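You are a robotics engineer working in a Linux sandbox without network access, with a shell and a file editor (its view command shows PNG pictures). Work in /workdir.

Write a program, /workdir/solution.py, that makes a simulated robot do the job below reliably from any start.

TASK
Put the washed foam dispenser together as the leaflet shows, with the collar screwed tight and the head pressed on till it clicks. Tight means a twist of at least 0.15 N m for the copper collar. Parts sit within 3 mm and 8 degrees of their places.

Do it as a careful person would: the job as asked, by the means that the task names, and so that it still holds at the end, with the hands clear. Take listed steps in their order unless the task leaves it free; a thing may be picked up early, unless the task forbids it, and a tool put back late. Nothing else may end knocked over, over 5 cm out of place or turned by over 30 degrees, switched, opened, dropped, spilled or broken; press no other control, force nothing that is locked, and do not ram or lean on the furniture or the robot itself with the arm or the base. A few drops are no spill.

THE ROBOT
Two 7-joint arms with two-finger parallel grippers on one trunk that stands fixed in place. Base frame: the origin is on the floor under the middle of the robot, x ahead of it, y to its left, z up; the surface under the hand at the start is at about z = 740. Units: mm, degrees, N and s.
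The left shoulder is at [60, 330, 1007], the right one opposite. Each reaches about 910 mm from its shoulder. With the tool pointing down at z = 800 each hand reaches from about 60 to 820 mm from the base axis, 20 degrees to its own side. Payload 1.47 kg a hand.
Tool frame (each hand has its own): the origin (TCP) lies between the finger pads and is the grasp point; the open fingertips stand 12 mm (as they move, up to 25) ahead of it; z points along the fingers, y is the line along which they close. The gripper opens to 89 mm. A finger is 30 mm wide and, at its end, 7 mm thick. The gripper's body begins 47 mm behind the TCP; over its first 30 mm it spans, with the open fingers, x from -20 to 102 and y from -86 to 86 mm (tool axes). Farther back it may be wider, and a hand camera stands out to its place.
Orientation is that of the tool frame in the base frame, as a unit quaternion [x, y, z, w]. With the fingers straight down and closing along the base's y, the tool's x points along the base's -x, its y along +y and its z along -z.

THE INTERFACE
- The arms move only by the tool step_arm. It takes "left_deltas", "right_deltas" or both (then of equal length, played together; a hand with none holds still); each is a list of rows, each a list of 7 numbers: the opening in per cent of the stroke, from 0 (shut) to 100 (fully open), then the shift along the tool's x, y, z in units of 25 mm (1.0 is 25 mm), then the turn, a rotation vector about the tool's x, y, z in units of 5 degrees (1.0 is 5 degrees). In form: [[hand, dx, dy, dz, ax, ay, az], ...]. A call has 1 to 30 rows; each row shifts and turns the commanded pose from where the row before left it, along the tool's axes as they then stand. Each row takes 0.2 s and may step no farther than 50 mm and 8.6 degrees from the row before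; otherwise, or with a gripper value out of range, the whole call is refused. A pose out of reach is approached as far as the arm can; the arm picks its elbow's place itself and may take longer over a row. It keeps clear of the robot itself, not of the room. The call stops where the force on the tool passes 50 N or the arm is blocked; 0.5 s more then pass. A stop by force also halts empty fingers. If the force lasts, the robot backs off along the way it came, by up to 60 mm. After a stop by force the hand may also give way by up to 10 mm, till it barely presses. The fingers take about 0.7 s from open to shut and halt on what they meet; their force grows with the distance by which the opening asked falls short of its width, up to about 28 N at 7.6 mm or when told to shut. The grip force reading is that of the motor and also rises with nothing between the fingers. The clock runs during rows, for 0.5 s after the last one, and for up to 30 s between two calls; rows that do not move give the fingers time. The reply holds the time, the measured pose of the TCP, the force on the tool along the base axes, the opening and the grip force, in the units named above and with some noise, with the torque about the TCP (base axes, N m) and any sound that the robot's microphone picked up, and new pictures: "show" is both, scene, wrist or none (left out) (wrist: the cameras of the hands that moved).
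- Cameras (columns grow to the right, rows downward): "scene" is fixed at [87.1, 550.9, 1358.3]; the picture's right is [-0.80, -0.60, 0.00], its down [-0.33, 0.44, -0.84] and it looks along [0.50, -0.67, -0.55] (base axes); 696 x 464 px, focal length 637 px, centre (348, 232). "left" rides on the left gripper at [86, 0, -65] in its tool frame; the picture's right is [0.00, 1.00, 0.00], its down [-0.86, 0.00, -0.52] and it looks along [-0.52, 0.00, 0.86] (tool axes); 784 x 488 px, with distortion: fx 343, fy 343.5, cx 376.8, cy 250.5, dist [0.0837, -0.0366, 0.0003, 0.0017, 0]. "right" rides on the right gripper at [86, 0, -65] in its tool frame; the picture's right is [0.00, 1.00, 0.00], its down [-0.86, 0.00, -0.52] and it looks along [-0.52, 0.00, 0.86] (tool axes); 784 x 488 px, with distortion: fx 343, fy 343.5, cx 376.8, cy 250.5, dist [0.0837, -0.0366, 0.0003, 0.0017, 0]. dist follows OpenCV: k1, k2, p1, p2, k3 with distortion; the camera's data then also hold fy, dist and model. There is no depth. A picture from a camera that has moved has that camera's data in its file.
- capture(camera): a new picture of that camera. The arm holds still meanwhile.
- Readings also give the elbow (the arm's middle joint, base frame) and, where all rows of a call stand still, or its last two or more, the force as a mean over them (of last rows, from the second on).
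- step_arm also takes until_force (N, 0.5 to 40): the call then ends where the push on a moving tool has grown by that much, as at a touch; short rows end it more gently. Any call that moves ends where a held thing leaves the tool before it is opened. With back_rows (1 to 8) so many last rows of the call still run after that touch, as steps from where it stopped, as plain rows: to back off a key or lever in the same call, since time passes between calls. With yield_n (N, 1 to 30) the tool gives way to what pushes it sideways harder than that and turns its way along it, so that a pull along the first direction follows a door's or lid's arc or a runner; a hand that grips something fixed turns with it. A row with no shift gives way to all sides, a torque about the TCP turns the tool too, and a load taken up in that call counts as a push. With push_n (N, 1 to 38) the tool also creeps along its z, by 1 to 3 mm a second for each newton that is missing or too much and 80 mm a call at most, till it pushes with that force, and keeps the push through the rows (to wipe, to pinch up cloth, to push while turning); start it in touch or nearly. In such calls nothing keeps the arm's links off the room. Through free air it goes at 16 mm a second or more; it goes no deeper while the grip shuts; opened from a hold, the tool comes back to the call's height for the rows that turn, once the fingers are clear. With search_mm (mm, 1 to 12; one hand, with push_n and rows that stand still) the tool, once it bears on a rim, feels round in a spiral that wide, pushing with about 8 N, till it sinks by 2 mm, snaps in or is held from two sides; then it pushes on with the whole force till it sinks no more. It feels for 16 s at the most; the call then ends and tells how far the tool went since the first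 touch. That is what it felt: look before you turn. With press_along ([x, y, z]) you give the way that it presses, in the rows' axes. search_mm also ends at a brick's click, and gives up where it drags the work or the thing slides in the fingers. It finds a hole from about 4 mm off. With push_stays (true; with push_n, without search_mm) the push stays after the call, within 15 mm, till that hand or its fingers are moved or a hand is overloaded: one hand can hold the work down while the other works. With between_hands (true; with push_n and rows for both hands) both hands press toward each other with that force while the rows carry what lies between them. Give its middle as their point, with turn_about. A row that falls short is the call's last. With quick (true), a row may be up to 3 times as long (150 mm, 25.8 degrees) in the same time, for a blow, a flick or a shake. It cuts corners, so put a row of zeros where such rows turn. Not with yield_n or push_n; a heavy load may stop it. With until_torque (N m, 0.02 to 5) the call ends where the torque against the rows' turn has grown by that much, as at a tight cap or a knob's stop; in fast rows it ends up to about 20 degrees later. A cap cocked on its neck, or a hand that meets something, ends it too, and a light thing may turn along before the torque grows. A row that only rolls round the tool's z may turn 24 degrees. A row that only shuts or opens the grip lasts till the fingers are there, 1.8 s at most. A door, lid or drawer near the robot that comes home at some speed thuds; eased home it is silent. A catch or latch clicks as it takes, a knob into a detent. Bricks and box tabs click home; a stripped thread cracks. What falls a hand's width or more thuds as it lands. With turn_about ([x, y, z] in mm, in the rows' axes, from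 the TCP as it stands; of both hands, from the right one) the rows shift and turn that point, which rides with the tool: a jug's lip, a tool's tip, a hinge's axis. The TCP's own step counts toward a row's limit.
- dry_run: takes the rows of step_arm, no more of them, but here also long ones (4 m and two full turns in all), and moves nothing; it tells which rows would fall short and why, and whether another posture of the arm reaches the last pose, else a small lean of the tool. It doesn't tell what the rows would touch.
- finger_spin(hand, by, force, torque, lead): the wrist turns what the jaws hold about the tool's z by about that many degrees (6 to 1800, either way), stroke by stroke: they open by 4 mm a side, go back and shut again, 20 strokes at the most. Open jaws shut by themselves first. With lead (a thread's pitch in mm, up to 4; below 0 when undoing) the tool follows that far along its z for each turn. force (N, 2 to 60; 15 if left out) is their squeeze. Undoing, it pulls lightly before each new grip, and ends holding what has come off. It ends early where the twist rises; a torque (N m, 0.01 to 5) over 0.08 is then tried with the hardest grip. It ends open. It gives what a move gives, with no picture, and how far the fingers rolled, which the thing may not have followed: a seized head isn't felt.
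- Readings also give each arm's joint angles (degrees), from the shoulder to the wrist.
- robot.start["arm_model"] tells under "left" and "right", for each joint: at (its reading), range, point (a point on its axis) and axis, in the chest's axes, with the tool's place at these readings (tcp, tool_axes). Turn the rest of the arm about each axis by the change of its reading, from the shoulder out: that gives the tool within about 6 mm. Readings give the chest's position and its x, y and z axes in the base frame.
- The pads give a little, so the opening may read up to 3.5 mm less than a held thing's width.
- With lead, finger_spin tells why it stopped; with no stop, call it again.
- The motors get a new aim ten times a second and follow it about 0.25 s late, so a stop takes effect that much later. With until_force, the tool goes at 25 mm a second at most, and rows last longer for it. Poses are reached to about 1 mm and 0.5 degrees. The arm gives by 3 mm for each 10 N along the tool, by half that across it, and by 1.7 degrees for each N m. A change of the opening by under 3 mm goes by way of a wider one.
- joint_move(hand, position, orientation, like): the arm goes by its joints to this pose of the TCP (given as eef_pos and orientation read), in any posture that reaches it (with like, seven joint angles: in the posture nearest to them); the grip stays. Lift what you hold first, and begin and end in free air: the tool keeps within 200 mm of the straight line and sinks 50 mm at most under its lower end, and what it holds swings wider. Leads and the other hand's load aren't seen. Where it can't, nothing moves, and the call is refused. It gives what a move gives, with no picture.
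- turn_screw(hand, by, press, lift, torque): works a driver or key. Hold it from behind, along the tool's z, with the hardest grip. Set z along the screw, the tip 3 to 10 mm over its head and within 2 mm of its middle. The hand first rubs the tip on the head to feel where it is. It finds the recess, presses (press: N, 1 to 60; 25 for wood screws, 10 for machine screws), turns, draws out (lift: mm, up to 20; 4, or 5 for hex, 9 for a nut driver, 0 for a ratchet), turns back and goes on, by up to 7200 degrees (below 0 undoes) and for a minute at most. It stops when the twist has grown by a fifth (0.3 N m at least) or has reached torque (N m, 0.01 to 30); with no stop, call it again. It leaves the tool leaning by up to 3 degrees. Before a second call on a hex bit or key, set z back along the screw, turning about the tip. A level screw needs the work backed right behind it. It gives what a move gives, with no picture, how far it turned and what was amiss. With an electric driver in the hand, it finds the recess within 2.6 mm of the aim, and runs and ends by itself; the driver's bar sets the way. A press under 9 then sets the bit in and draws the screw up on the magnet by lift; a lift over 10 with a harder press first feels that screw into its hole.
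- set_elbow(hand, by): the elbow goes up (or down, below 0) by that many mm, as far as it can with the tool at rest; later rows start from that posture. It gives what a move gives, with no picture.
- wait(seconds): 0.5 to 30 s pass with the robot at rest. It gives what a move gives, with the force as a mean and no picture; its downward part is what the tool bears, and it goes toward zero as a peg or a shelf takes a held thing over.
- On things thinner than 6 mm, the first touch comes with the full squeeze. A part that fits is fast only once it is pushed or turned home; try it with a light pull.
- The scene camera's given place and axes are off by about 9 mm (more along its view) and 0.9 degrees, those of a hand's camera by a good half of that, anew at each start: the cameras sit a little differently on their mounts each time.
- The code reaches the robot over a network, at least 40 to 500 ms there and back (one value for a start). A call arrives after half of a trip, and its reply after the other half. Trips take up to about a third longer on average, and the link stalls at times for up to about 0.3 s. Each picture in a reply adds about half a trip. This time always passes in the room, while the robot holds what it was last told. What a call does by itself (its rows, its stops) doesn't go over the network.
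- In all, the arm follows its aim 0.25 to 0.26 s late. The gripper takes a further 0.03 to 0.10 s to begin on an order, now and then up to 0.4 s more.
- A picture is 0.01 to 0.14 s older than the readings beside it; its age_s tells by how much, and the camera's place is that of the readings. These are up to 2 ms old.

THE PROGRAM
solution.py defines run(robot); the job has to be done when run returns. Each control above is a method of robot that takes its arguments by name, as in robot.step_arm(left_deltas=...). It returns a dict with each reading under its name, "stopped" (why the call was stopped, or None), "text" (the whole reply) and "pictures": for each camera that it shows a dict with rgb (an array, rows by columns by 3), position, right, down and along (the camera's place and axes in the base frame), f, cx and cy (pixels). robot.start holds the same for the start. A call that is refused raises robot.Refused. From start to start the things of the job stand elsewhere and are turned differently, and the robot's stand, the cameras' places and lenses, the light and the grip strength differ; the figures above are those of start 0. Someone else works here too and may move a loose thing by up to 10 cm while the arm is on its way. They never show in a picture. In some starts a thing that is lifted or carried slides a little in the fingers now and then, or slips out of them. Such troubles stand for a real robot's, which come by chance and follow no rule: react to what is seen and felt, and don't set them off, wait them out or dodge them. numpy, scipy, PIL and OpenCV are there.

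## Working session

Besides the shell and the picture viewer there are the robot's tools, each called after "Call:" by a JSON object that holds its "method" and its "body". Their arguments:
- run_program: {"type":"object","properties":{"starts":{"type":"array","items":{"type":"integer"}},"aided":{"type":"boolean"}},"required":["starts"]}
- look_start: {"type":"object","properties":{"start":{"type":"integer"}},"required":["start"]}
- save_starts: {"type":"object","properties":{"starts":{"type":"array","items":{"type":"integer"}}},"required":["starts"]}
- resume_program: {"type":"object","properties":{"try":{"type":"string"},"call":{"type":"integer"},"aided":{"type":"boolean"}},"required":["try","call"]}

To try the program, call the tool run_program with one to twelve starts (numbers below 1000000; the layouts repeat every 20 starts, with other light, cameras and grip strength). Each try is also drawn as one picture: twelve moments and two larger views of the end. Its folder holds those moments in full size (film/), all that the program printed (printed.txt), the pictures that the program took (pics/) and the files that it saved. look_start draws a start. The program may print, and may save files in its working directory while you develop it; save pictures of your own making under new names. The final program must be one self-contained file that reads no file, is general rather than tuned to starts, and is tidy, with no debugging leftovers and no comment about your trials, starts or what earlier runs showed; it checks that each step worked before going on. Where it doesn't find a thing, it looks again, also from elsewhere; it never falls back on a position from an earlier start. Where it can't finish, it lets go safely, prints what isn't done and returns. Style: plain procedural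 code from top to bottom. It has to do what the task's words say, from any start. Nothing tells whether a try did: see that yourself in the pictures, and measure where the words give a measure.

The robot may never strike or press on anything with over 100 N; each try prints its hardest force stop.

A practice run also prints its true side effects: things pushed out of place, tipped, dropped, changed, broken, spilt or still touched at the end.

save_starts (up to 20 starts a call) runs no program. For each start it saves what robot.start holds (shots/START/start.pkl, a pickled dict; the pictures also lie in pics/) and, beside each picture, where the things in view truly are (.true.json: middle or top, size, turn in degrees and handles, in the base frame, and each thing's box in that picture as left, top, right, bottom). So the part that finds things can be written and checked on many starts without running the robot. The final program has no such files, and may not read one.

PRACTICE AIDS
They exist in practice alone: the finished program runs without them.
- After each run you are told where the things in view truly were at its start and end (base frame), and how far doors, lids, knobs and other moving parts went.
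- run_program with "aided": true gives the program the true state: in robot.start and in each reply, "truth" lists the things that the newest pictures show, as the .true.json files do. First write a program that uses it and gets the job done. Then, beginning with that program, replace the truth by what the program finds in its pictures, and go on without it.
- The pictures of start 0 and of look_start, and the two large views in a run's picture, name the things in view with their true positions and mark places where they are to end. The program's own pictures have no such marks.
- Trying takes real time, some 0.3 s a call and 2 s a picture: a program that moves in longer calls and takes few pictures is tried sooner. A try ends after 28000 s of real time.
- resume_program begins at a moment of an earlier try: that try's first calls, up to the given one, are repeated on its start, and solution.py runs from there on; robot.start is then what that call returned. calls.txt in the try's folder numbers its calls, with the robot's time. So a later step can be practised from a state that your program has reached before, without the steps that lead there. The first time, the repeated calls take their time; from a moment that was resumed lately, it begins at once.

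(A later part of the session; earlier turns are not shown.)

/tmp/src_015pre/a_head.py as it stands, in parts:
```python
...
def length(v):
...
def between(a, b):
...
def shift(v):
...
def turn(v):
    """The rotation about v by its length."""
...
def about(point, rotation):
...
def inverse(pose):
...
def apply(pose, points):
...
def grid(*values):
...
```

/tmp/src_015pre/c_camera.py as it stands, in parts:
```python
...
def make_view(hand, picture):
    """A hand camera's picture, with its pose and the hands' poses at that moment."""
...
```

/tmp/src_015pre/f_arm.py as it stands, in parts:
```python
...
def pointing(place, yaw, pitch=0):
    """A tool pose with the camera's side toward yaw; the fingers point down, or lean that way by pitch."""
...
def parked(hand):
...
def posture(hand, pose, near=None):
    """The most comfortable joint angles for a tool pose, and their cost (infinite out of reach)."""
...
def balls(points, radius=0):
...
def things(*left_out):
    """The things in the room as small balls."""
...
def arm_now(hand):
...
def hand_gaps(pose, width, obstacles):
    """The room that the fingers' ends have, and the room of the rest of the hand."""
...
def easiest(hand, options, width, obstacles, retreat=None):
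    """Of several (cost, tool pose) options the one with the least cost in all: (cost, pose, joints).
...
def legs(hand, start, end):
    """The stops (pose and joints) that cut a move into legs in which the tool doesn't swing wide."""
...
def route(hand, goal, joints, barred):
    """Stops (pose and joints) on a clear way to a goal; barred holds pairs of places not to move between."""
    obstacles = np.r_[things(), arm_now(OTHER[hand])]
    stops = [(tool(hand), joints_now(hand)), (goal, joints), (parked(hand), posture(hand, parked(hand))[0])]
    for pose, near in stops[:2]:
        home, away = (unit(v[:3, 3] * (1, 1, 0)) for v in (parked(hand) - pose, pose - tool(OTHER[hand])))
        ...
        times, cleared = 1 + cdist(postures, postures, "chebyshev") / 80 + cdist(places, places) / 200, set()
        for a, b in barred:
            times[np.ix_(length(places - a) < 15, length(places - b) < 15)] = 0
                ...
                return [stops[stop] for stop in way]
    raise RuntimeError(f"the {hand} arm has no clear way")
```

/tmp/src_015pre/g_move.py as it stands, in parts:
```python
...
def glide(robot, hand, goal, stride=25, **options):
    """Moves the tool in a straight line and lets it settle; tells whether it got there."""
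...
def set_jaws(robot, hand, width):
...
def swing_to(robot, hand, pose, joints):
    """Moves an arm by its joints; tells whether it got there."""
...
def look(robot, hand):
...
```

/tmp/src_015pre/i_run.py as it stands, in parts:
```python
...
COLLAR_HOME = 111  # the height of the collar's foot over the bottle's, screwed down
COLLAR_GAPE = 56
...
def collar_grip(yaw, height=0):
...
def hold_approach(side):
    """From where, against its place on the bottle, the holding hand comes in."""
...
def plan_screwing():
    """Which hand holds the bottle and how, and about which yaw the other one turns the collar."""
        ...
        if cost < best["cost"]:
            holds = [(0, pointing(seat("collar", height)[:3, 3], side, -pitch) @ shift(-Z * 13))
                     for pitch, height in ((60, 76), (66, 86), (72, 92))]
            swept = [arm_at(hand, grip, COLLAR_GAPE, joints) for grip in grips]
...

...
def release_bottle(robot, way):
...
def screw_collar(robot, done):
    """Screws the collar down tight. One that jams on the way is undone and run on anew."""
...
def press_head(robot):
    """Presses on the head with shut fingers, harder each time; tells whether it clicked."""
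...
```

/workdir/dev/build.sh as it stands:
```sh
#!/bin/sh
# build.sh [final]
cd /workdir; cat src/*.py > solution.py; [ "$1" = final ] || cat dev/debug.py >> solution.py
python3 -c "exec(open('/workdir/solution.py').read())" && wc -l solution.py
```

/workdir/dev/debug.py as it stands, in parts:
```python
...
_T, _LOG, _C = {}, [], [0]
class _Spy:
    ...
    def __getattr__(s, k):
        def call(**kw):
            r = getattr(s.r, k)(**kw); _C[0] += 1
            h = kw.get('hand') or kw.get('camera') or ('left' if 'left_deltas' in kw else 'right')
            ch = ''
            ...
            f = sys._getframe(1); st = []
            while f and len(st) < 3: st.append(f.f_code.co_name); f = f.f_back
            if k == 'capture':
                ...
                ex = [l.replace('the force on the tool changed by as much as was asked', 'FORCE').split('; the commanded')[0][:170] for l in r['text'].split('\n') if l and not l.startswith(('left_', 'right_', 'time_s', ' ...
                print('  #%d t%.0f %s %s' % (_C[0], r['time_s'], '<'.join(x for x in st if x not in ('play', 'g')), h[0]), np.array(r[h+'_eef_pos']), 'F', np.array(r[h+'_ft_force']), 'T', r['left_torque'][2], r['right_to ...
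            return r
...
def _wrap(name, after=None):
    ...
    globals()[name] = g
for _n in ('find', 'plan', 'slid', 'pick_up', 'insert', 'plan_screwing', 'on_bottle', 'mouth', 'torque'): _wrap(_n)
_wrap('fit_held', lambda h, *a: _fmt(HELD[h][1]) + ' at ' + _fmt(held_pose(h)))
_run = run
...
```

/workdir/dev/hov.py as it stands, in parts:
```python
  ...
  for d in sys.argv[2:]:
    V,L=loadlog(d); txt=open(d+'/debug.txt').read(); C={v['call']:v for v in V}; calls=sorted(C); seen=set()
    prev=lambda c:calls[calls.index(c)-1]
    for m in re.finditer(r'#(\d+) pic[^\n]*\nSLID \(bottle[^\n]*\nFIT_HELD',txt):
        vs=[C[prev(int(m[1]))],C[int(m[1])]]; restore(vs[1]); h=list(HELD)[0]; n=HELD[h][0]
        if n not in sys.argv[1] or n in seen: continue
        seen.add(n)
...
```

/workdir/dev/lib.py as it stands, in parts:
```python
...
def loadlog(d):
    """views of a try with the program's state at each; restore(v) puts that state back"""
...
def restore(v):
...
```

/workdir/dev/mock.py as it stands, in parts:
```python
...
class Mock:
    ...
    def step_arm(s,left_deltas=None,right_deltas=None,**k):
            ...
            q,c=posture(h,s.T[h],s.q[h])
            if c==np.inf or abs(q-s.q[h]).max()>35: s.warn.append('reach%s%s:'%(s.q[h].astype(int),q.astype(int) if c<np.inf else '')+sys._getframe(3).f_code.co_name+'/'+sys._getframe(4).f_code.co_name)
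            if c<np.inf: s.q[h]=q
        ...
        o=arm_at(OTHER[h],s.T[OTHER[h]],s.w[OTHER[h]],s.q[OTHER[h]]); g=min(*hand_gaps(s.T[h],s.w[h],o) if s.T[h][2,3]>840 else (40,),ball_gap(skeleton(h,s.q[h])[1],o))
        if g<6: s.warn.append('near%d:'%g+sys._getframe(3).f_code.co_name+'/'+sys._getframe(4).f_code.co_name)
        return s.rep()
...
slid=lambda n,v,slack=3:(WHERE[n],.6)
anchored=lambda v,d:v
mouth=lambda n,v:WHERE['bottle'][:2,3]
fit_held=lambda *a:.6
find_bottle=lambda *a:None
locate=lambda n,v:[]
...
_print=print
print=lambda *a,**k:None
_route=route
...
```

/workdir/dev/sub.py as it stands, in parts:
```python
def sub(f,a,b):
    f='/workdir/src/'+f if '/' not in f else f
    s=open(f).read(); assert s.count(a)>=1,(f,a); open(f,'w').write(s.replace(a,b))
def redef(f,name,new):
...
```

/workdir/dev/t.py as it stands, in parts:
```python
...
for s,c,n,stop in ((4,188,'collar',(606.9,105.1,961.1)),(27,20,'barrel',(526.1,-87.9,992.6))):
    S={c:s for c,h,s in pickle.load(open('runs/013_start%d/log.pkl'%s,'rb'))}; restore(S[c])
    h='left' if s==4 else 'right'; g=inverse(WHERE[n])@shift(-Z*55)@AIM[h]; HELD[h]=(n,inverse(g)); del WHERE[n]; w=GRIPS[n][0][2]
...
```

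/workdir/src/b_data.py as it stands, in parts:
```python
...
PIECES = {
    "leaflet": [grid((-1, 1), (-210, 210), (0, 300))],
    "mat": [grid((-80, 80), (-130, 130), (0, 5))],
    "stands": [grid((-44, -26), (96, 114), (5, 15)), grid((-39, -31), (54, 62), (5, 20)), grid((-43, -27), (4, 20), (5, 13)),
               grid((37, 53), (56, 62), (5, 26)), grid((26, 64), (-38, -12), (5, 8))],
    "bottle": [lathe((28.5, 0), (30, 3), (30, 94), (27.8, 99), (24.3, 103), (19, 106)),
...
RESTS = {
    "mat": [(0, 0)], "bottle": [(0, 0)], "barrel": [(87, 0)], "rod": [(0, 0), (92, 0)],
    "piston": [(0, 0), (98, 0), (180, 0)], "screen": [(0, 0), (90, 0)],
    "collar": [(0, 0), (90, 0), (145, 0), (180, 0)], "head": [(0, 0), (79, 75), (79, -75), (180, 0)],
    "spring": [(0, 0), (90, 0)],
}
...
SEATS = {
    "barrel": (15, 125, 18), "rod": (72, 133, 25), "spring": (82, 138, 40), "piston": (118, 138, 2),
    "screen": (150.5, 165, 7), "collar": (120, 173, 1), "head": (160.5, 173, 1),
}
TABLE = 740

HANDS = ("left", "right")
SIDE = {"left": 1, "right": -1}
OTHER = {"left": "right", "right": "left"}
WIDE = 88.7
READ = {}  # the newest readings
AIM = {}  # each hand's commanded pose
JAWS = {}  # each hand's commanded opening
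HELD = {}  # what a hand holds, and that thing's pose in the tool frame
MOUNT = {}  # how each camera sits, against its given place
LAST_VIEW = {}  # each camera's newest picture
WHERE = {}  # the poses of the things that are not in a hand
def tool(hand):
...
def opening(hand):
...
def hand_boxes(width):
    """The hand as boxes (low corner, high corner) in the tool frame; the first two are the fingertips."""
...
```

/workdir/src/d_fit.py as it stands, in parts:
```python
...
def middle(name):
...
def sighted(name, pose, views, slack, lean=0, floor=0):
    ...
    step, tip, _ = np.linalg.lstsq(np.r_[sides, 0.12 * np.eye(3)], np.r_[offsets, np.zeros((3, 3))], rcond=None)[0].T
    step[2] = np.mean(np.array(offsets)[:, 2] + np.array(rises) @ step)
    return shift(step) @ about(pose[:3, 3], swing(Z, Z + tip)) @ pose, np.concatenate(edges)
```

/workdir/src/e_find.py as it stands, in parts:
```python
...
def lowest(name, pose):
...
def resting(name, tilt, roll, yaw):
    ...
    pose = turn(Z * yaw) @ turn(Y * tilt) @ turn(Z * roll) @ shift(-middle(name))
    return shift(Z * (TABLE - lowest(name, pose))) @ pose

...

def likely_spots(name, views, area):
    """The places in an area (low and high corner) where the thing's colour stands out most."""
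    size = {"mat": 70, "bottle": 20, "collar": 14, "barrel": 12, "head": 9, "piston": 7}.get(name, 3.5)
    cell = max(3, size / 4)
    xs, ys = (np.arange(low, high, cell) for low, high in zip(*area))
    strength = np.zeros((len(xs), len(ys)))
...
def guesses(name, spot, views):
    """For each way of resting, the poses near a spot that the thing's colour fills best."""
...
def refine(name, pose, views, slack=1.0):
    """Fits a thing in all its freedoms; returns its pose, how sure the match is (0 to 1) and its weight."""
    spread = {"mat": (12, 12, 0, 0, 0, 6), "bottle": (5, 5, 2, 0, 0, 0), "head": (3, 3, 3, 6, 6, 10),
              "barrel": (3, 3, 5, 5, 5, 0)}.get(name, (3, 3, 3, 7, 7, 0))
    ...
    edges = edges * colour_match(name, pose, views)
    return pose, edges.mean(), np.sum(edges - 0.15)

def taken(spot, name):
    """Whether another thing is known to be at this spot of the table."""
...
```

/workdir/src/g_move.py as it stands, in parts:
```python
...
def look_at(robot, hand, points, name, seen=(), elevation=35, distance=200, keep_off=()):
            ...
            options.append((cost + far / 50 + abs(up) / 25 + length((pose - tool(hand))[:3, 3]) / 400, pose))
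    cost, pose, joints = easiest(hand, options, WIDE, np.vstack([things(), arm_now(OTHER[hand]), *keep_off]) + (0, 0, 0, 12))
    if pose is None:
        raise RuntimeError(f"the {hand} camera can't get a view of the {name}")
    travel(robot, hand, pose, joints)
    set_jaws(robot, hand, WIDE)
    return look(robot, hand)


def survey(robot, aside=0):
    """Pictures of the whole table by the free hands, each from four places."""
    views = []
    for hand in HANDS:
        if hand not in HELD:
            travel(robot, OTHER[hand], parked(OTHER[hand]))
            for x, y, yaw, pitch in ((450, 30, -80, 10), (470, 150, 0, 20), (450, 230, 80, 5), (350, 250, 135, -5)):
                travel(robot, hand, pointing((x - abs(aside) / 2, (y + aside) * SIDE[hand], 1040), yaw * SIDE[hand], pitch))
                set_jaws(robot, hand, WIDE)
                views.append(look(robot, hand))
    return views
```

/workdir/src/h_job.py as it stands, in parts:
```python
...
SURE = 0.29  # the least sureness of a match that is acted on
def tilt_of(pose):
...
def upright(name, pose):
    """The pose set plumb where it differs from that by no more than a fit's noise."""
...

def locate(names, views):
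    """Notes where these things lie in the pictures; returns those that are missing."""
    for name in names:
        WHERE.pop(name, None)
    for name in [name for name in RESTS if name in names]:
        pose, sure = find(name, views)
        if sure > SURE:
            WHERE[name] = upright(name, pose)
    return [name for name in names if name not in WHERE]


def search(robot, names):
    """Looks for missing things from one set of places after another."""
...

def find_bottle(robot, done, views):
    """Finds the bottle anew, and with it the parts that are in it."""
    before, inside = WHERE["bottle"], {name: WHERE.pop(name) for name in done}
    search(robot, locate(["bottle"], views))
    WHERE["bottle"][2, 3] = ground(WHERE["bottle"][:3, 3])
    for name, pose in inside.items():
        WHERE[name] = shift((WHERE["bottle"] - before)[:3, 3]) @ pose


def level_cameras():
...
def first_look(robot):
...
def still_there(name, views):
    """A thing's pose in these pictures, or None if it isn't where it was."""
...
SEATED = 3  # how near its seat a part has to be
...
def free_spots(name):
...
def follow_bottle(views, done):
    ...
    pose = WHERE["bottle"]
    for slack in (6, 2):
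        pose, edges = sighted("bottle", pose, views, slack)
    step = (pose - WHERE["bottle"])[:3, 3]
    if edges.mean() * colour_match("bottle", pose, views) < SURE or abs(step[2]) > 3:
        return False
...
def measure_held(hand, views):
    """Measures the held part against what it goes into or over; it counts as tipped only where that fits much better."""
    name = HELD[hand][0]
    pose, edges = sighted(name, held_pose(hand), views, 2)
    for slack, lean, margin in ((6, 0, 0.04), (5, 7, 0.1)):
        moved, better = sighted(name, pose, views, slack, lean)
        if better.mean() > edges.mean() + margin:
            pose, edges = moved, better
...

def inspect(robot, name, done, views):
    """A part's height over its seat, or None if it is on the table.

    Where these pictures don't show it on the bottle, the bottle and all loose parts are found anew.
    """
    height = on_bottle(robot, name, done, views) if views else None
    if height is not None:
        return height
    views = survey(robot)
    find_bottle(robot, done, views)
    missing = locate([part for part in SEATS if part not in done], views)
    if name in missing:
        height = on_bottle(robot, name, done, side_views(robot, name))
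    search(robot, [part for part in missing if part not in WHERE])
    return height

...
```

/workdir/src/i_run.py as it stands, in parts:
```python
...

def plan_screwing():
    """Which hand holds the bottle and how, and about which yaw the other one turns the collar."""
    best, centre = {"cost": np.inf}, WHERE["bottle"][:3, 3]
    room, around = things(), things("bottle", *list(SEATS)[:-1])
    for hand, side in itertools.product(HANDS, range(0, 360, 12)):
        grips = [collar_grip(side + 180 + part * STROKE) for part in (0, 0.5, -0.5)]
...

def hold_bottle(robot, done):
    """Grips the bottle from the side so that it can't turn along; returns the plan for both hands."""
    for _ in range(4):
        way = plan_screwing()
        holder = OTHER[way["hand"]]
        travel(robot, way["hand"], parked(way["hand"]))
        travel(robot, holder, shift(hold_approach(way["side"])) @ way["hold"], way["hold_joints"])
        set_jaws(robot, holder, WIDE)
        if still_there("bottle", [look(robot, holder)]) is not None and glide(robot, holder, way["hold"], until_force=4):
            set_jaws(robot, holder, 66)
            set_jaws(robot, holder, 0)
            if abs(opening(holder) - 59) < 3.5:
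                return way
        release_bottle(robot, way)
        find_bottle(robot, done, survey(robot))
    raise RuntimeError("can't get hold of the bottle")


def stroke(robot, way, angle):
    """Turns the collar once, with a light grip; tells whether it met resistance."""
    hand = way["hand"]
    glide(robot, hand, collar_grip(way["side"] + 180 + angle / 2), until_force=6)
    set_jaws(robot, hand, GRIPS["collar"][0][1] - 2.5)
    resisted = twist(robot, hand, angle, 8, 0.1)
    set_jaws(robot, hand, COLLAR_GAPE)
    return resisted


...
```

```bash
cd /workdir && export OMP_NUM_THREADS=1 OPENBLAS_NUM_THREADS=1; cat > /tmp/e.py <<'E'
exec(open('/workdir/dev/sub.py').read())
redef('h_job.py','ground','')
redef('e_find.py','lowest','''
def ground(places):
    """The height of the table or the mat under places."""
    if "mat" not in WHERE:
        return TABLE
    return TABLE + 5 * np.all(abs(apply(inverse(WHERE["mat"]), places)[..., :2]) < (80, 130), axis=-1)


def hovering(name, pose):
    """How far a thing in this pose would be over the ground, or sunk into it."""
    corners = apply(pose, np.concatenate(PIECES[name]))
    return np.min(corners[:, 2] - ground(corners))
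''')
sub('e_find.py','TABLE - lowest(name, pose)','TABLE - apply(pose, np.concatenate(PIECES[name]))[:, 2].min()')
redef('e_find.py','find','''
def find(name, views, before=None):
    """Looks for a thing in these pictures, also where it was before; returns its pose and how sure the match is."""
    spots = [spot for spot in likely_spots(name, views) if name != "spring" or not taken(spot, name)]
    options = sorted((option for spot in spots[:4] for option in guesses(name, spot, views)), key=lambda o: -o[0])
    starts = [pose for filled, pose in options[:7] if filled > 0.5 * options[0][0]] + [before] * (before is not None)
    matches = [refine(name, pose, views) for pose in starts]
    matches = [match for match in matches if abs(hovering(name, match[0])) < 10]
    if not matches:
        return None, 0
    return refine(name, max(matches, key=lambda match: match[2])[0], views, 0.6)[:2]
''')
sub('e_find.py','return pose, edges.mean(), np.sum(edges - 0.15)','return pose, edges.mean(), np.sum(edges - 0.15) / (1 + (hovering(name, pose) / 8) ** 2)')
sub('e_find.py','''def likely_spots(name, views, area):
    """The places in an area (low and high corner) where''','''def likely_spots(name, views):
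    """The places of the table where''')
sub('e_find.py','xs, ys = (np.arange(low, high, cell) for low, high in zip(*area))','xs, ys = np.arange(140, 800, cell), np.arange(-520, 560, cell)')
sub('e_find.py','"bottle": (5, 5, 2, 0, 0, 0)','"bottle": (8, 8, 1.5, 0, 0, 0)')
E
python3 /tmp/e.py; (python3 /tmp/m.py; python3 dev/tfind.py 1) > /tmp/hover.txt & python3 dev/tfind.py 0;  python3 dev/teval.py find runs/013*; wait; cat /tmp/hover.txt
```

```text
_start4 leaf [-21.  -0.   2.] w420 | mat 0.64 bot 0.62 bar 0.69 rod 0.67 pis 0.58 scr 0.54 col 0.54 hea 0.66 spr 0.66 t 16
_start6 leaf [-21.   4.   2.] w420 | mat 0.64 bot 0.59 bar 0.72 rod 0.69 pis 0.54 scr 0.51 col 0.47 hea 0.64 spr 0.66 t 15
start15 leaf [-21.  -1.   2.] w420 | mat 0.59 bot 0.56 bar 0.65 rod 0.66 pis 0.58 scr 0.79 col 0.52 hea 0.52 spr 0.60 t 16
start20 leaf [-20.  -0.   3.] w420 | mat 0.65 bot 0.61 bar 0.71 rod 0.65 pis 0.60 scr 0.47 col 0.53 hea 0.64 spr 0.66 t 13
start23 leaf [-20.   1.   1.] w420 | mat 0.64 bot 0.57 bar 0.70 rod 0.65 pis 0.59 scr 0.57 col 0.48 **[ 0. -0.  0.] -6** hea 0.66 spr 0.64 t 14
start28 leaf [-21.  -1.   2.] w420 | mat 0.66 bot 0.62 bar 0.68 rod 0.65 pis 0.56 scr 0.56 col 0.52 hea 0.55 spr 0.67 t 14
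start33 leaf [-21.  -0.   2.] w420 | mat 0.64 bot 0.59 bar 0.70 rod 0.70 pis 0.60 scr 0.50 col 0.51 hea 0.59 spr 0.74 t 13
start37 leaf [-20.  -6.   2.] w420 | mat 0.72 bot 0.56 bar 0.71 rod 0.71 pis 0.61 scr 0.48 col 0.54 hea 0.61 spr 0.67 t 15
10 0(0.61 z2) 0(0.66 z1) 1(0.66 z1) 0(0.41 z1) 1(0.54 z0)
21 0(0.56 z1)
22 1(0.63 z0) 1(0.66 z0)
27 1(0.55 z1) 1(0.53 z1) 1(0.58 z1) 0(0.41 z1) 24(0.15 z0) 0(0.37 z0)
t4 1(0.63 z0) 1(0.69 z-0) 1(0.68 z0)
t5 0(0.60 z2) 1(0.67 z2) 1(0.38 z1) 1(0.46 z1) 1(0.65 z1) 1(0.39 z1) 1(0.46 z1) 1(0.68 z1) 1(0.42 z1) 0(0.48 z1)
t6 1(0.59 z2) 1(0.60 z2) 3(0.14 z0) 21(0.22 z2) 19(0.21 z-1) 21(0.20 z-2)
t9 2(0.48 z-0) 2(0.49 z0)
5 (406, -170, 759, 7, 104) 145>168:44/222 90>94:36/161 90>87:28/115 0>5:45/437 180>172:48/269 5>6:45/444
5 (406, -170, 759, 6, 104) 145>147:37/183 90>94:37/178 90>88:29/124 0>2:47/437 180>173:47/287 2>2:46/424
4 (361, -214, 756, 0, -15) 180>178:59/235 145>163:41/194 0>0:55/485 90>98:38/109 90>94:43/77 0>0:56/495
4 (463, -60, 761, 180, 102) 90>85:39/139 90>98:39/138 145>172:51/508 0>4:43/232 180>177:53/544 177>177:53/546
27 (519, -166, 760, 9, 159) 145>163:37/222 90>95:37/80 90>79:29/112 0>6:50/440 180>175:51/172 6>6:51/441
27 (519, -166, 760, 9, 159) 145>130:38/102 90>95:38/85 90>86:26/91 0>6:52/458 180>175:52/193 6>6:52/457
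9 (395, 142, 760, 8, 3) 145>150:33/81 0>6:44/369 90>88:31/48 90>89:36/65 180>175:42/180 6>7:44/364
9 (395, 142, 760, 8, 3) 145>150:34/82 0>7:45/383 90>89:31/53 90>89:35/71 180>173:43/175 7>7:45/375
10 (356, 51, 756, 0, -46) 0>1:59/563 145>149:47/145 180>175:60/221 90>94:44/87 90>78:50/88 145>144:5/-64 1>1:59/561
10 (356, 51, 756, 0, -46) 0>1:57/617 145>154:48/171 180>177:60/275 90>91:43/108 90>90:36/109 1>1:57/613
21 (588, -103, 756, 0, 31) 145>146:38/173 0>0:52/501 180>178:54/233 90>90:37/181 90>86:40/129 0>0:52/496
_start5 leaf [-20.   0.   3.] w420 | mat 0.69 bot 0.61 bar 0.70 rod 0.69 pis 0.58 scr 0.71 col 0.48 hea 0.65 spr 0.74 t 18
_start9 leaf [-21.  -2.   3.] w420 | mat 0.59 bot 0.50 bar 0.58 rod 0.62 pis 0.60 scr 0.59 col 0.46 hea 0.53 spr 0.62 t 15
_start2 leaf [-20.   6.   3.] w420 | mat 0.62 bot 0.54 bar 0.51 rod 0.68 pis 0.59 scr 0.47 col 0.59 hea 0.69 spr 0.50 t 16
start21 leaf [-21.   3.   3.] w420 | mat 0.67 bot 0.57 bar 0.67 rod 0.68 pis 0.53 scr 0.51 col 0.52 hea 0.66 spr 0.65 t 15
start27 leaf [-21.  -1.   4.] w420 | mat 0.63 bot 0.56 bar 0.69 rod 0.64 pis 0.62 scr 0.57 col 0.51 hea 0.55 spr 0.64 t 15
start32 leaf [-22.  -0.   3.] w420 | mat 0.70 bot 0.57 bar 0.65 rod 0.71 pis 0.55 scr 0.56 col 0.59 hea 0.53 spr 0.69 t 15
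start36 leaf [-21.   0.   3.] w420 | mat 0.67 bot 0.60 bar 0.63 rod 0.70 pis 0.59 scr 0.61 col 0.53 hea 0.56 spr 0.63 t 15
start38 leaf [-22.   0.   1.] w420 | mat 0.60 bot 0.58 bar 0.69 rod 0.64 pis 0.58 scr 0.49 col 0.52 hea 0.64 spr 0.65 t 13
```

```bash
cd /workdir && export OMP_NUM_THREADS=1 OPENBLAS_NUM_THREADS=1; grep -h -o "heard: [a-z, ]*" runs/013*/debug.txt | sort | uniq -c; cat > /tmp/m.py <<'E'
__name__='x'
exec(open('/workdir/dev/hov.py').read())
for k in sys.argv[1:]:
    d='runs/013_start'+k; V,L=loadlog(d); txt=open(d+'/debug.txt').read(); C={v['call']:v for v in V}; calls=sorted(C)
    for m in list(re.finditer(r'#(\d+) pic[^\n]*\nFIND \(bottle',txt))[-2:]:
        i=calls.index(int(m[1])); vs=[C[c] for c in calls[i-7:i+1]]; restore(vs[-1]); T=vs[-1]['state']['T']; o=[]
        for n in SEATS:
            if T[n][2]>800: o.append('%s %.2f'%(n,find(n,vs)[1]))
        print(k,*o,flush=True)
E
python3 /tmp/m.py 5 4 22 > /tmp/1.txt & python3 /tmp/m.py 27 9 10; wait; cat /tmp/1.txt; grep -A60 -m1 "PLAN (head" runs/013_start10/debug.txt | grep -v "travel\|pic" | sed 's/  */ /g; s/\[ /[/g; s/ \]/]/g' | cut -c1-210 | sed -n 9,28p
```

```text
      1 heard: thud stopped 
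      1 heard: thud, thud stopped 
27 barrel 0.06 rod 0.00 spring 0.10 piston 0.12 screen 0.05
27 barrel 0.14 rod 0.00 spring 0.09 piston 0.06 screen 0.05
9
10 barrel 0.06 rod 0.04
10 barrel 0.10 rod 0.08
5 barrel 0.10 rod 0.00 spring 0.09 piston 0.09
5 barrel 0.12 rod 0.00 spring 0.19 piston 0.12
4 barrel 0.05 rod 0.00
4 barrel 0.04 rod 0.00 spring 0.13 piston 0.00 screen 0.00
22 barrel 0.17 rod 0.00
FIT_HELD (left 0.70) -> None <[-0.7 -1.6 42.2] z[0.7 0.2 -57.3]> at <[555.7 316.3 918.7] z[0. -0.3 57.3]>
MOUTH (head) -> [556.2 315.5] 
 #630 t1140 glide<insert l [554.6 315.1 961.5] F [0.3 0.4 -0.6] T -0.01 0.01 w 31.2 | head(557,303,935,1,100)
 #631 t1143 glide<insert l [554.5 315.3 946.1] F [-0.2 -0.8 0.1] T -0.03 0.01 w 31.2 stopped in row 9 (left hand): FORCE | rod(555,315,845,1) spring(555,315,840,1) piston(555,315,882,2) screen(555,314,903,3) he
 #632 t1144 glide<lift l [554.4 315.4 950.1] F [-0.6 0.5 0.4] T -0.02 -0.01 w 31.2 | rod(555,315,845,0) spring(555,315,840,0) piston(555,315,886,2) screen(555,314,906,3) head(557,303,923,1,100)
FIT_HELD (left 0.70) -> None <[-0.5 -1.7 43.3] z[0.2 0.5 -57.3]> at <[556.3 315.3 906.8] z[-0.4 0.4 57.3]>
MOUTH (head) -> [556.2 315.] 
 #635 t1147 glide<insert l [554.6 313.9 949.7] F [-1.6 0.1 -0.1] T -0.01 0.01 w 31.2 | bottle(555,315,803,0,10) rod(555,314,845,0) piston(555,314,886,3) screen(554,313,906,3) head(557,302,923,2,100)
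 #636 t1148 glide<insert l [555.5 314.2 945.4] F [-0.2 0.1 -0.2] T 0.01 0.0 w 31.2 stopped in row 4 (left hand): FORCE | barrel(555,314,814,0) rod(555,314,845,1) spring(555,314,840,1) piston(555,314,882,1) scre
 #637 t1150 glide<lift l [554.7 313.6 949.7] F [1.1 0.4 -1.] T 0.01 0.03 w 31.2 | barrel(554,315,814,0) rod(554,314,845,0) spring(555,315,840,0) piston(555,314,885,3) screen(555,313,906,3) collar(555,315,867,0,
FIT_HELD (left 0.70) -> None <[0.4 -1.4 43.1] z[0.4 0.5 -57.3]> at <[556.3 314.1 906.3] z[0.1 -0.2 57.3]>
MOUTH (head) -> [556.3 314.6] 
 #640 t1152 glide<insert l [555.4 314.4 949.6] F [0.2 -0.3 0.5] T 0.0 0.04 w 31.2 | bottle(555,315,802,0,10) rod(555,315,845,1) spring(555,315,840,1) screen(555,313,906,2) head(558,302,923,2,100)
 #641 t1154 glide<insert l [555.2 315. 945.] F [0.4 0.7 0.2] T -0.01 -0.02 w 31.2 stopped in row 4 (left hand): FORCE | rod(555,315,845,0) spring(555,315,840,0) piston(555,314,882,1) screen(555,314,902,3) head(
 #642 t1155 glide<lift l [554.8 315.1 949.4] F [0.1 0.7 -0.2] T 0.0 -0.01 w 31.2 | rod(555,314,845,0) piston(555,314,886,1) screen(555,314,906,3) head(557,303,922,2,100)
FIT_HELD (left 0.70) -> None <[-0. -1.7 43.] z[0.7 0.4 -57.3]> at <[556.4 315.1 906.] z[0.2 -0.2 57.3]>
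MOUTH (head) -> [556.1 314.9] 
 #645 t1158 glide<insert l [554.6 315.3 949.2] F [0. 0. -1.1] T -0.02 0.03 w 31.2 | screen(555,314,906,4) head(557,303,922,1,100)
 #646 t1160 glide<insert l [554.5 315.5 944.4] F [0.3 0. 0.2] T 0.02 0.04 w 31.2 stopped in row 5 (left hand): FORCE | bottle(555,315,803,0,10) rod(554,314,845,0) piston(555,314,881,1) screen(555,314,902,4) hea
 #647 t1161 glide<lift l [554.4 315. 948.5] F [0.2 -0.1 -0.3] T 0.02 0.0 w 31.2 | piston(555,314,885,1) screen(555,314,906,4) head(557,303,922,1,100)
```

```bash
cd /workdir && export OMP_NUM_THREADS=1 OPENBLAS_NUM_THREADS=1; cat > /tmp/e.py <<'E'
exec(open('/workdir/dev/sub.py').read())
sub('d_fit.py','step[2] = np.mean(np.array(offsets)[:, 2] + np.array(rises) @ step)','step[2] = np.average(np.array(offsets)[:, 2] + np.array(rises) @ step, weights=[len(scores) for scores in edges])')
sub('h_job.py','for slack in (6, 2):','for slack in (6, 4, 2):')
sub('h_job.py','abs(step[2]) > 3','abs(step[2]) > 4')
sub('h_job.py','''    for slack, lean, margin in ((6, 0, 0.04), (5, 7, 0.1)):''','''    for slack, lean in ((6, 0), (4, 6)):''')
sub('h_job.py','edges.mean() + margin','edges.mean() + 0.04')
sub('h_job.py','it counts as tipped only where that fits much better','it has slid or tipped only where that fits much better')
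redef('h_job.py','locate','''
def locate(names, views):
    """Notes where these things lie in the pictures; returns those that don't show."""
    missing = []
    for name in [name for name in RESTS if name in names]:
        pose, sure = find(name, views, WHERE.get(name))
        if sure > SURE:
            WHERE[name] = upright(name, pose)
        else:
            missing.append(name)
    return missing
''')
redef('h_job.py','find_bottle','''
def find_bottle(robot, done, views):
    """Finds the bottle anew, and with it the parts that are in it."""
    if not follow_bottle(views, done):
        before, inside = WHERE["bottle"], {name: WHERE.pop(name) for name in done}
        search(robot, locate(["bottle"], views))
        WHERE["bottle"][2, 3] = ground(WHERE["bottle"][:3, 3])
        WHERE.update({name: shift((WHERE["bottle"] - before)[:3, 3]) @ pose for name, pose in inside.items()})
''')
redef('h_job.py','inspect','''
def inspect(robot, name, done, views):
    """A part's height over its seat, or None if it is on the table.

    Where these pictures don't show it on the bottle, the bottle and all loose parts are found anew.
    """
    height = on_bottle(robot, name, done, views) if views else None
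    if height is None:
        views = survey(robot)
        find_bottle(robot, done, views)
        if name in locate([part for part in SEATS if part not in done], views):
            height = on_bottle(robot, name, done, side_views(robot, name))
            search(robot, [name] * (height is None))
    return height
''')
redef('h_job.py','bring','''
def choose_way(name):
    """The plan that takes a part to its seat, or else to a spot where it can be gripped better."""
    ends = [WHERE[name]]
    if name in ALIKE_AT_BOTH_ENDS and tilt_of(WHERE[name]) > 45:
        ends.append(WHERE[name] @ about(middle(name), turn(X * 180)))
        ends.sort(key=lambda pose: length((pose - WHERE["mat"])[:3, 3]))
    for spot, end in itertools.product((None, free_spots(name)[0]), ends):
        WHERE[name] = end
        way = plan(name, spot)
        if way["cost"] < (AWKWARD if spot is None else np.inf):
            return dict(way, direct=spot is None)
    return None


def bring(robot, name, done):
    """Gets a part into its seat, starting over wherever it is moved, dropped or caught."""
    for _ in range(8):
        way, after = choose_way(name), []
        if way and pick_up(robot, name, way):
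            hand, width = way["hand"], way["width"]
            views = way["direct"] and carry(robot, hand, width, done)
            if views and insert(robot, hand, width, done, views):
                let_go(robot, hand)
                after = [look(robot, side) for side in HANDS]
            elif holding(hand, width):
                put_down(robot, hand, width)
        height = inspect(robot, name, done, after)
        if height is not None and height < SEATED:
            return
    raise RuntimeError(f"the {name} can't be gripped or won't go in")
''')
sub('b_data.py','TABLE = 740\n','ALIKE_AT_BOTH_ENDS = ("spring", "screen")\nTABLE = 740\n')
sub('g_move.py','''    cost, pose, joints = easiest(hand, options, WIDE, np.vstack([things(), arm_now(OTHER[hand]), *keep_off]) + (0, 0, 0, 12))
    if pose is None:
        raise RuntimeError(f"the {hand} camera can't get a view of the {name}")
    travel(robot, hand, pose, joints)
    set_jaws(robot, hand, WIDE)
    return look(robot, hand)
''','''    obstacles = np.vstack([things(), arm_now(OTHER[hand]), *keep_off])
    for margin in (12, 12, 12, 3):
        _, pose, joints = easiest(hand, options, WIDE, obstacles + (0, 0, 0, margin))
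        options = [option for option in options if option[1] is not pose]
        if pose is not None and try_travel(robot, hand, pose, joints):
            set_jaws(robot, hand, WIDE)
            return look(robot, hand)
    raise RuntimeError(f"the {hand} camera can't get a view of the {name}")
''')
redef('g_move.py','travel','''
def try_travel(robot, hand, goal, near=None):
    """Takes a hand through free air to a pose, in the posture nearest to the given one; tells whether it got there."""
    (joints, cost), barred = posture(hand, goal, near), []
    while not np.allclose(goal, AIM[hand], atol=0.01):
        stops = cost < np.inf and len(barred) < 4 and route(hand, goal, joints, barred)
        if not stops:
            return False
        for start, end in itertools.pairwise(stops):
            if not all(swing_to(robot, hand, *stop) for stop in legs(hand, start, end)):
                barred.append((start[0][:3, 3], end[0][:3, 3]))
                break
    return True


def travel(robot, hand, goal, near=None):
    if not try_travel(robot, hand, goal, near):
        raise RuntimeError(f"the {hand} arm has no clear way")


def park(robot, hand):
    travel(robot, hand, parked(hand))
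''')
sub('f_arm.py','''    raise RuntimeError(f"the {hand} arm has no clear way")''','    return []')
sub('f_arm.py','''        for a, b in barred:''','''        times[:, places[:, 0] < 300] += 5 * (hand in HELD)
        for a, b in barred:''')
sub('f_arm.py','''barred holds pairs of places not to move between."""''','''barred holds pairs of places not to move between.

    A load is kept over the table where that can be done.
    """''')
redef('g_move.py','survey','''
def survey(robot, aside=0):
    """Pictures of the whole table by the free hands, each from four places."""
    views = []
    for hand in [hand for hand in HANDS if hand not in HELD]:
        park(robot, OTHER[hand])
        for x, y, yaw, pitch in ((450, 30, -80, 10), (470, 150, 0, 20), (450, 230, 80, 5), (350, 250, 135, -5)):
            if try_travel(robot, hand, pointing((x - abs(aside) / 2, (y + aside) * SIDE[hand], 1040), yaw * SIDE[hand], pitch)):
                set_jaws(robot, hand, WIDE)
                views.append(look(robot, hand))
    return views
''')
import re
for f in ('h_job.py','i_run.py'):
    s=open('/workdir/src/'+f).read(); s=re.sub(r'travel\(robot, ([^,]+), parked\(\1\)\)',r'park(robot, \1)',s); open('/workdir/src/'+f,'w').write(s)
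sub('i_run.py','def plan_screwing():','def plan_screwing(sides):')
sub('i_run.py','itertools.product(HANDS, range(0, 360, 12))','itertools.product(HANDS, sides)')
sub('i_run.py','Which hand holds the bottle and how, and about which yaw the other one turns the collar.','Which hand turns the collar, and from which of these sides the other one holds the bottle.')
redef('i_run.py','hold_bottle','''
def hold_bottle(robot, done):
    """Grips the bottle from the side so that it can't turn along; returns the plan for both hands."""
    sides = range(0, 360, 12)
    for _ in range(6):
        way = plan_screwing(sides)
        sides = [side for side in sides if side != way["side"]]
        holder = OTHER[way["hand"]]
        park(robot, way["hand"])
        if not try_travel(robot, holder, shift(hold_approach(way["side"])) @ way["hold"], way["hold_joints"]):
            continue
        set_jaws(robot, holder, WIDE)
        if still_there("bottle", [look(robot, holder)]) is not None and glide(robot, holder, way["hold"], until_force=4):
            set_jaws(robot, holder, 66)
            set_jaws(robot, holder, 0)
            set_jaws(robot, way["hand"], COLLAR_GAPE)
            if abs(opening(holder) - 59) < 3.5 and try_travel(robot, way["hand"], collar_grip(way["side"] + 180, 75), way["joints"]):
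                return way
        release_bottle(robot, way)
        find_bottle(robot, done, survey(robot))
    raise RuntimeError("can't get hold of the bottle")
''')
sub('i_run.py','''        set_jaws(robot, hand, COLLAR_GAPE)
        travel(robot, hand, collar_grip(way["side"] + 180, 75), way["joints"])
''','')
redef('i_run.py','run','''
def click_head(robot, done):
    """Presses the head home. One that doesn't click is looked for and set on anew."""
    for _ in range(3):
        clicked = press_head(robot)
        height = inspect(robot, "head", done, side_views(robot, "head"))
        if clicked and height is not None and height < SEATED:
            return
        if height is None or height > -SEATED:
            bring(robot, "head", done)
    raise RuntimeError("the head won't click on")


def stand_clear(robot):
    """Puts down what is still held, opens the hands and takes them away."""
    for hand in list(HELD):
        with contextlib.suppress(RuntimeError, robot.Refused):
            put_down(robot, hand, opening(hand))
    for hand in sorted(HANDS, key=lambda side: -tool(side)[2, 3]):
        with contextlib.suppress(RuntimeError, robot.Refused):
            if hand not in HELD:
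                set_jaws(robot, hand, WIDE)
                park(robot, hand)


def run(robot):
    for memory in (READ, HELD, WHERE):
        memory.clear()
    READ.update(robot.start)
    for hand in HANDS:
        AIM[hand], JAWS[hand], MOUNT[hand] = tool(hand), WIDE, np.eye(4)
        LAST_VIEW[hand] = make_view(hand, robot.start["pictures"][hand])
    done = []
    try:
        first_look(robot)
        for name in SEATS:
            bring(robot, name, done)
            if name == "collar":
                screw_collar(robot, done)
            if name == "head":
                click_head(robot, done)
            done.append(name)
        print("Done: all parts are in, the collar is tight and the head has clicked.")
    except (RuntimeError, robot.Refused) as trouble:
        print(f"Not done: {', '.join(name for name in SEATS if name not in done)} ({trouble}).")
    stand_clear(robot)
''')
d='/workdir/dev/debug.py'
sub(d,"'plan_screwing', 'on_bottle', 'mouth', 'torque')","'plan_screwing', 'on_bottle', 'follow_bottle', 'lower', 'coil_seen', 'tighten', 'press_head')")
sub(d,"_wrap('fit_held'","_wrap('measure_held'")
sub(d,"            r = getattr(s.r, k)(**kw); _C[0] += 1\n","""            try: r = getattr(s.r, k)(**kw)
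            except s.Refused as e: print('REFUSED', k, np.array(kw.get('position', 0)), str(e)[:250]); raise
            _C[0] += 1
""")
sub(d,"if x not in ('play', 'g'))","if x not in ('play', 'g', 'swing_to', '<genexpr>', 'try_travel'))")
sub(d,"while f and len(st) < 3: st.append(f.f_code.co_name); f = f.f_back","while f and len(st) < 2: st += [x for x in [f.f_code.co_name] if x not in ('play', 'g', 'swing_to', '<genexpr>', 'try_travel', 'travel', 'glide')]; f = f.f_back")
m='/workdir/dev/mock.py'
sub(m,'''anchored=lambda v,d:v
mouth=lambda n,v:WHERE['bottle'][:2,3]
fit_held=lambda *a:.6
''','''follow_bottle=lambda v,d:True
measure_held=lambda *a:None
def on_bottle(r,n,d,v):
    WHERE[n]=seat(n,COLLAR_HOME if n=='collar' and R.turn else None); return 0
''')
sub(m,"print=lambda *a,**k:None","print=lambda *a,**k:OUT.append(a[0] if 'Not' in a[0] else 'ok')")
E
python3 /tmp/e.py; dev/build.sh; python3 dev/mock.py 0 1 2 3 4 5 6 7 8 9 > /tmp/1.txt & python3 dev/mock.py 10 11 12 13 14 15 16 17 18 19; wait; cat /tmp/1.txt
```

```text
1632 solution.py
10 ba3l55 ro1l-20 sp2l0 pi0l-20 sc0l0 co0l-20 [l 4.1] he0l0 ok jm 89 t 42 near5:stroke/<genexpr> reach[ 22   1   8 138   0  40 122][ 64   0 -33 137   0  42 122]:lift/pick_up
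11 ba3r-45 ro1l-20 sp1l0 pi0r-20 sc1r-20 co0r-20 [l 3.8] he0l0 ok jm 73 t 34 near5:stroke/<genexpr>
12 ba2l-45 ro1l-20 sp1l0 pi0l0 sc0l0 co0l0 [l 4.6] he0l0 ok jm 86 t 36 near5:stroke/<genexpr>
13 ba3r-45 ro1l-20 sp2l-20 pi0l0 sc1r20 co0l-20 [l 4.2] he0l0 ok jm 88 t 47 near5:stroke/<genexpr>
14 ba3r-35 ro1l-20 sp1l0 pi0l-20 sc0l0 co0l0 [l 4.5] he0l0 ok jm 91 t 36 near5:stroke/<genexpr>
15 ba2l-55 ro1l-20 sp1l0 pi0l0 sc8l-90 co0l0 [l 5.0] he1r20 ok jm 92 t 38 near0:stroke/<genexpr>
16 ba3r-45 ro1l-20 sp1r0 pi0l0 sc0l0 co0l0 [r 3.8] he0l0 ok jm 80 t 39 near5:stroke/<genexpr>
17 ba3l-45 ro1l-20 sp1r0 pi0r0 sc1l0 co0l-20 [l 6.6] he0r0 ok jm 78 t 39 near5:stroke/<genexpr>
18 ba3r55 ro1l-20 sp2l0 pi0l0 sc0l0 co0l0 [l 3.8] he1l20 ok jm 88 t 41 near5:stroke/<genexpr>
19 ba3r-45 ro0l0 sp1l0 pi0l-20 sc0l0 co0l-20 [l 3.9] he0l0 ok jm 83 t 34 near5:stroke/<genexpr>
0 ba3r55 ro0l0 sp1r0 pi0l0 sc0r0 co0l0 [l 3.3] he0r0 ok jm 76 t 39 near5:stroke/<genexpr>
1 ba2l-55 ro0l0 sp2l0 pi0l0 sc0l0 co0l0 [l 4.1] he0l0 ok jm 85 t 35 near5:stroke/<genexpr>
2 ba3r-45 ro1l-20 sp1r0 pi0r0 sc0r0 co0r0 [l 3.9] he0l-20 ok jm 77 t 43 near5:stroke/<genexpr> reach[  6   0  19 126   0  52  42][-54   0  79 125   0  54  38]:screw_collar/run
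3 ba3r-45 ro1l-20 sp1r0 pi0r0 sc1r-20 co0l0 [l 3.7] he0r-20 ok jm 75 t 40 near5:stroke/<genexpr>
4 ba3r-35 ro1l-20 sp2l-20 pi0l0 sc0l0 co0l0 [l 3.7] he0r-20 ok jm 77 t 42 near5:stroke/<genexpr>
5 ba3l-45 ro1l-20 sp1l0 pi0l0 sc8r-90 co0l0 [l 4.6] he0l-20 ok jm 85 t 40 near5:stroke/<genexpr> reach[ 42   1 -17 141   3  56   4][ 82   0 -57 140   3  58   4]:lift/pick_up
6 ba3r-55 ro0r0 sp1l0 pi0r0 sc0r0 co0r0 [l 3.4] he1r20 ok jm 75 t 41 near5:stroke/<genexpr>
7 ba3r-55 ro1l20 sp2r20 pi0l0 sc0l0 co0l-20 [l 4.4] he1l-20 ok jm 81 t 43 near5:stroke/<genexpr> reach[ 31   1  -4 150 -37  33 -56][117   0 -89 150 -35  35 -58]:lift/pick_up
8 ba3r-45 ro1l-20 sp2l0 pi0l0 sc1l-20 co0l-20 [l 4.2] he0r-20 ok jm 86 t 43 near5:stroke/<genexpr> reach[ 68   0 -51 116   0  63 122][106   1 -89 117   1  62 121]:press_head/click_head
9 ba2l-55 ro1l-20 sp2l0 pi0l0 sc1l-20 co0l-20 [l 4.7] he7r-55 ok jm 86 t 42 near5:stroke/<genexpr> reach[ -7   0   1 126   0  52  94][ 66   0 -72 125   0  54  91]:screw_collar/run reach[ 26   0 -32 125   0  54 144][ 74   0 -80 125   0  54 144]:lift/lower reach[ 31   1 -37 127   1  51 143][ 69   0 -75 126   1  53 143]:lift/let_go
```

```bash
cd /workdir && export OMP_NUM_THREADS=1 OPENBLAS_NUM_THREADS=1; sed -i "s/s.warn.append('near%d:'%g+/s.warn.append('near%d%s:'%(g,'' if g>4 else np.r_[hand_gaps(s.T[h],s.w[h],o),s.T[OTHER[h]][2,3]].round())+/; s/if c==np.inf or abs(q-s.q\[h\]).max()>35:/if c==np.inf or abs(q-s.q[h]).max()>35 and abs(q[1])>3:/" dev/mock.py; python3 dev/mock.py 15
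```

```text
15 ba2l-55 ro1l-20 sp1l0 pi0l0 sc8l-90 co0l0 [l 5.0] he1r20 ok jm 92 t 36 near0[  8.   0. 823.]:stroke/<genexpr> near0[ 11.   0. 823.]:stroke/<genexpr>
```

```bash
cd /workdir && export OMP_NUM_THREADS=1 OPENBLAS_NUM_THREADS=1; cat > /tmp/m.py <<'E'
exec(open('/workdir/dev/lib.py').read())
np.set_printoptions(precision=0)
WHERE['bottle']=shift([500,100,740])
def pts(p,w): return balls(apply(p,np.concatenate([grid(*(np.linspace(a, b, int((b - a) / 5) + 2) for a, b in box.T)) for box in hand_boxes(w)])))
for pitch,h in ((60,76),(60,72),(60,68),(63,80),(63,77),(66,86),(66,83),(72,92)):
    hold=pointing(seat('collar',h)[:3,3],0,-pitch)@shift(-Z*13); o=pts(hold,60)
    print(pitch,h,np.array([min(hand_gaps(collar_grip(180+a),56,o)) for a in (0,12,24,36,48)]),'table',round(o[:,2].min()-740),np.array(hand_gaps(hold,WIDE,things())))
E
python3 /tmp/m.py
```

```text
60 76 [13. 10. 10. 10.  0.] table 10 [14. 10.]
60 72 [16. 13. 12. 10.  0.] table 6 [14.  6.]
60 68 [20. 16. 15. 10.  0.] table 2 [14.  2.]
63 80 [11.  8.  9. 10.  4.] table 7 [14.  7.]
63 77 [14. 11. 11. 12.  4.] table 4 [14.  4.]
66 86 [7. 5. 7. 7. 6.] table 6 [14.  6.]
66 83 [10.  8.  9.  9.  7.] table 3 [14.  3.]
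72 92 [6. 3. 5. 5. 4.] table -2 [14. -2.]
```

```bash
cd /workdir && export OMP_NUM_THREADS=1 OPENBLAS_NUM_THREADS=1; sed -i 's/((60, 76), (66, 86), (72, 92))/((63, 80), (66, 86))/; s/holds = \[(0, pointing/holds = [(66 - pitch, pointing/' src/i_run.py; dev/build.sh; cp -r src /tmp/src_015; (nohup python3 dev/mock.py $(seq 40 54) > /tmp/mock1.txt 2>&1 &); (nohup python3 dev/mock.py $(seq 55 59) $(seq 20 39) > /tmp/mock2.txt 2>&1 &)
```

```text
1632 solution.py
```

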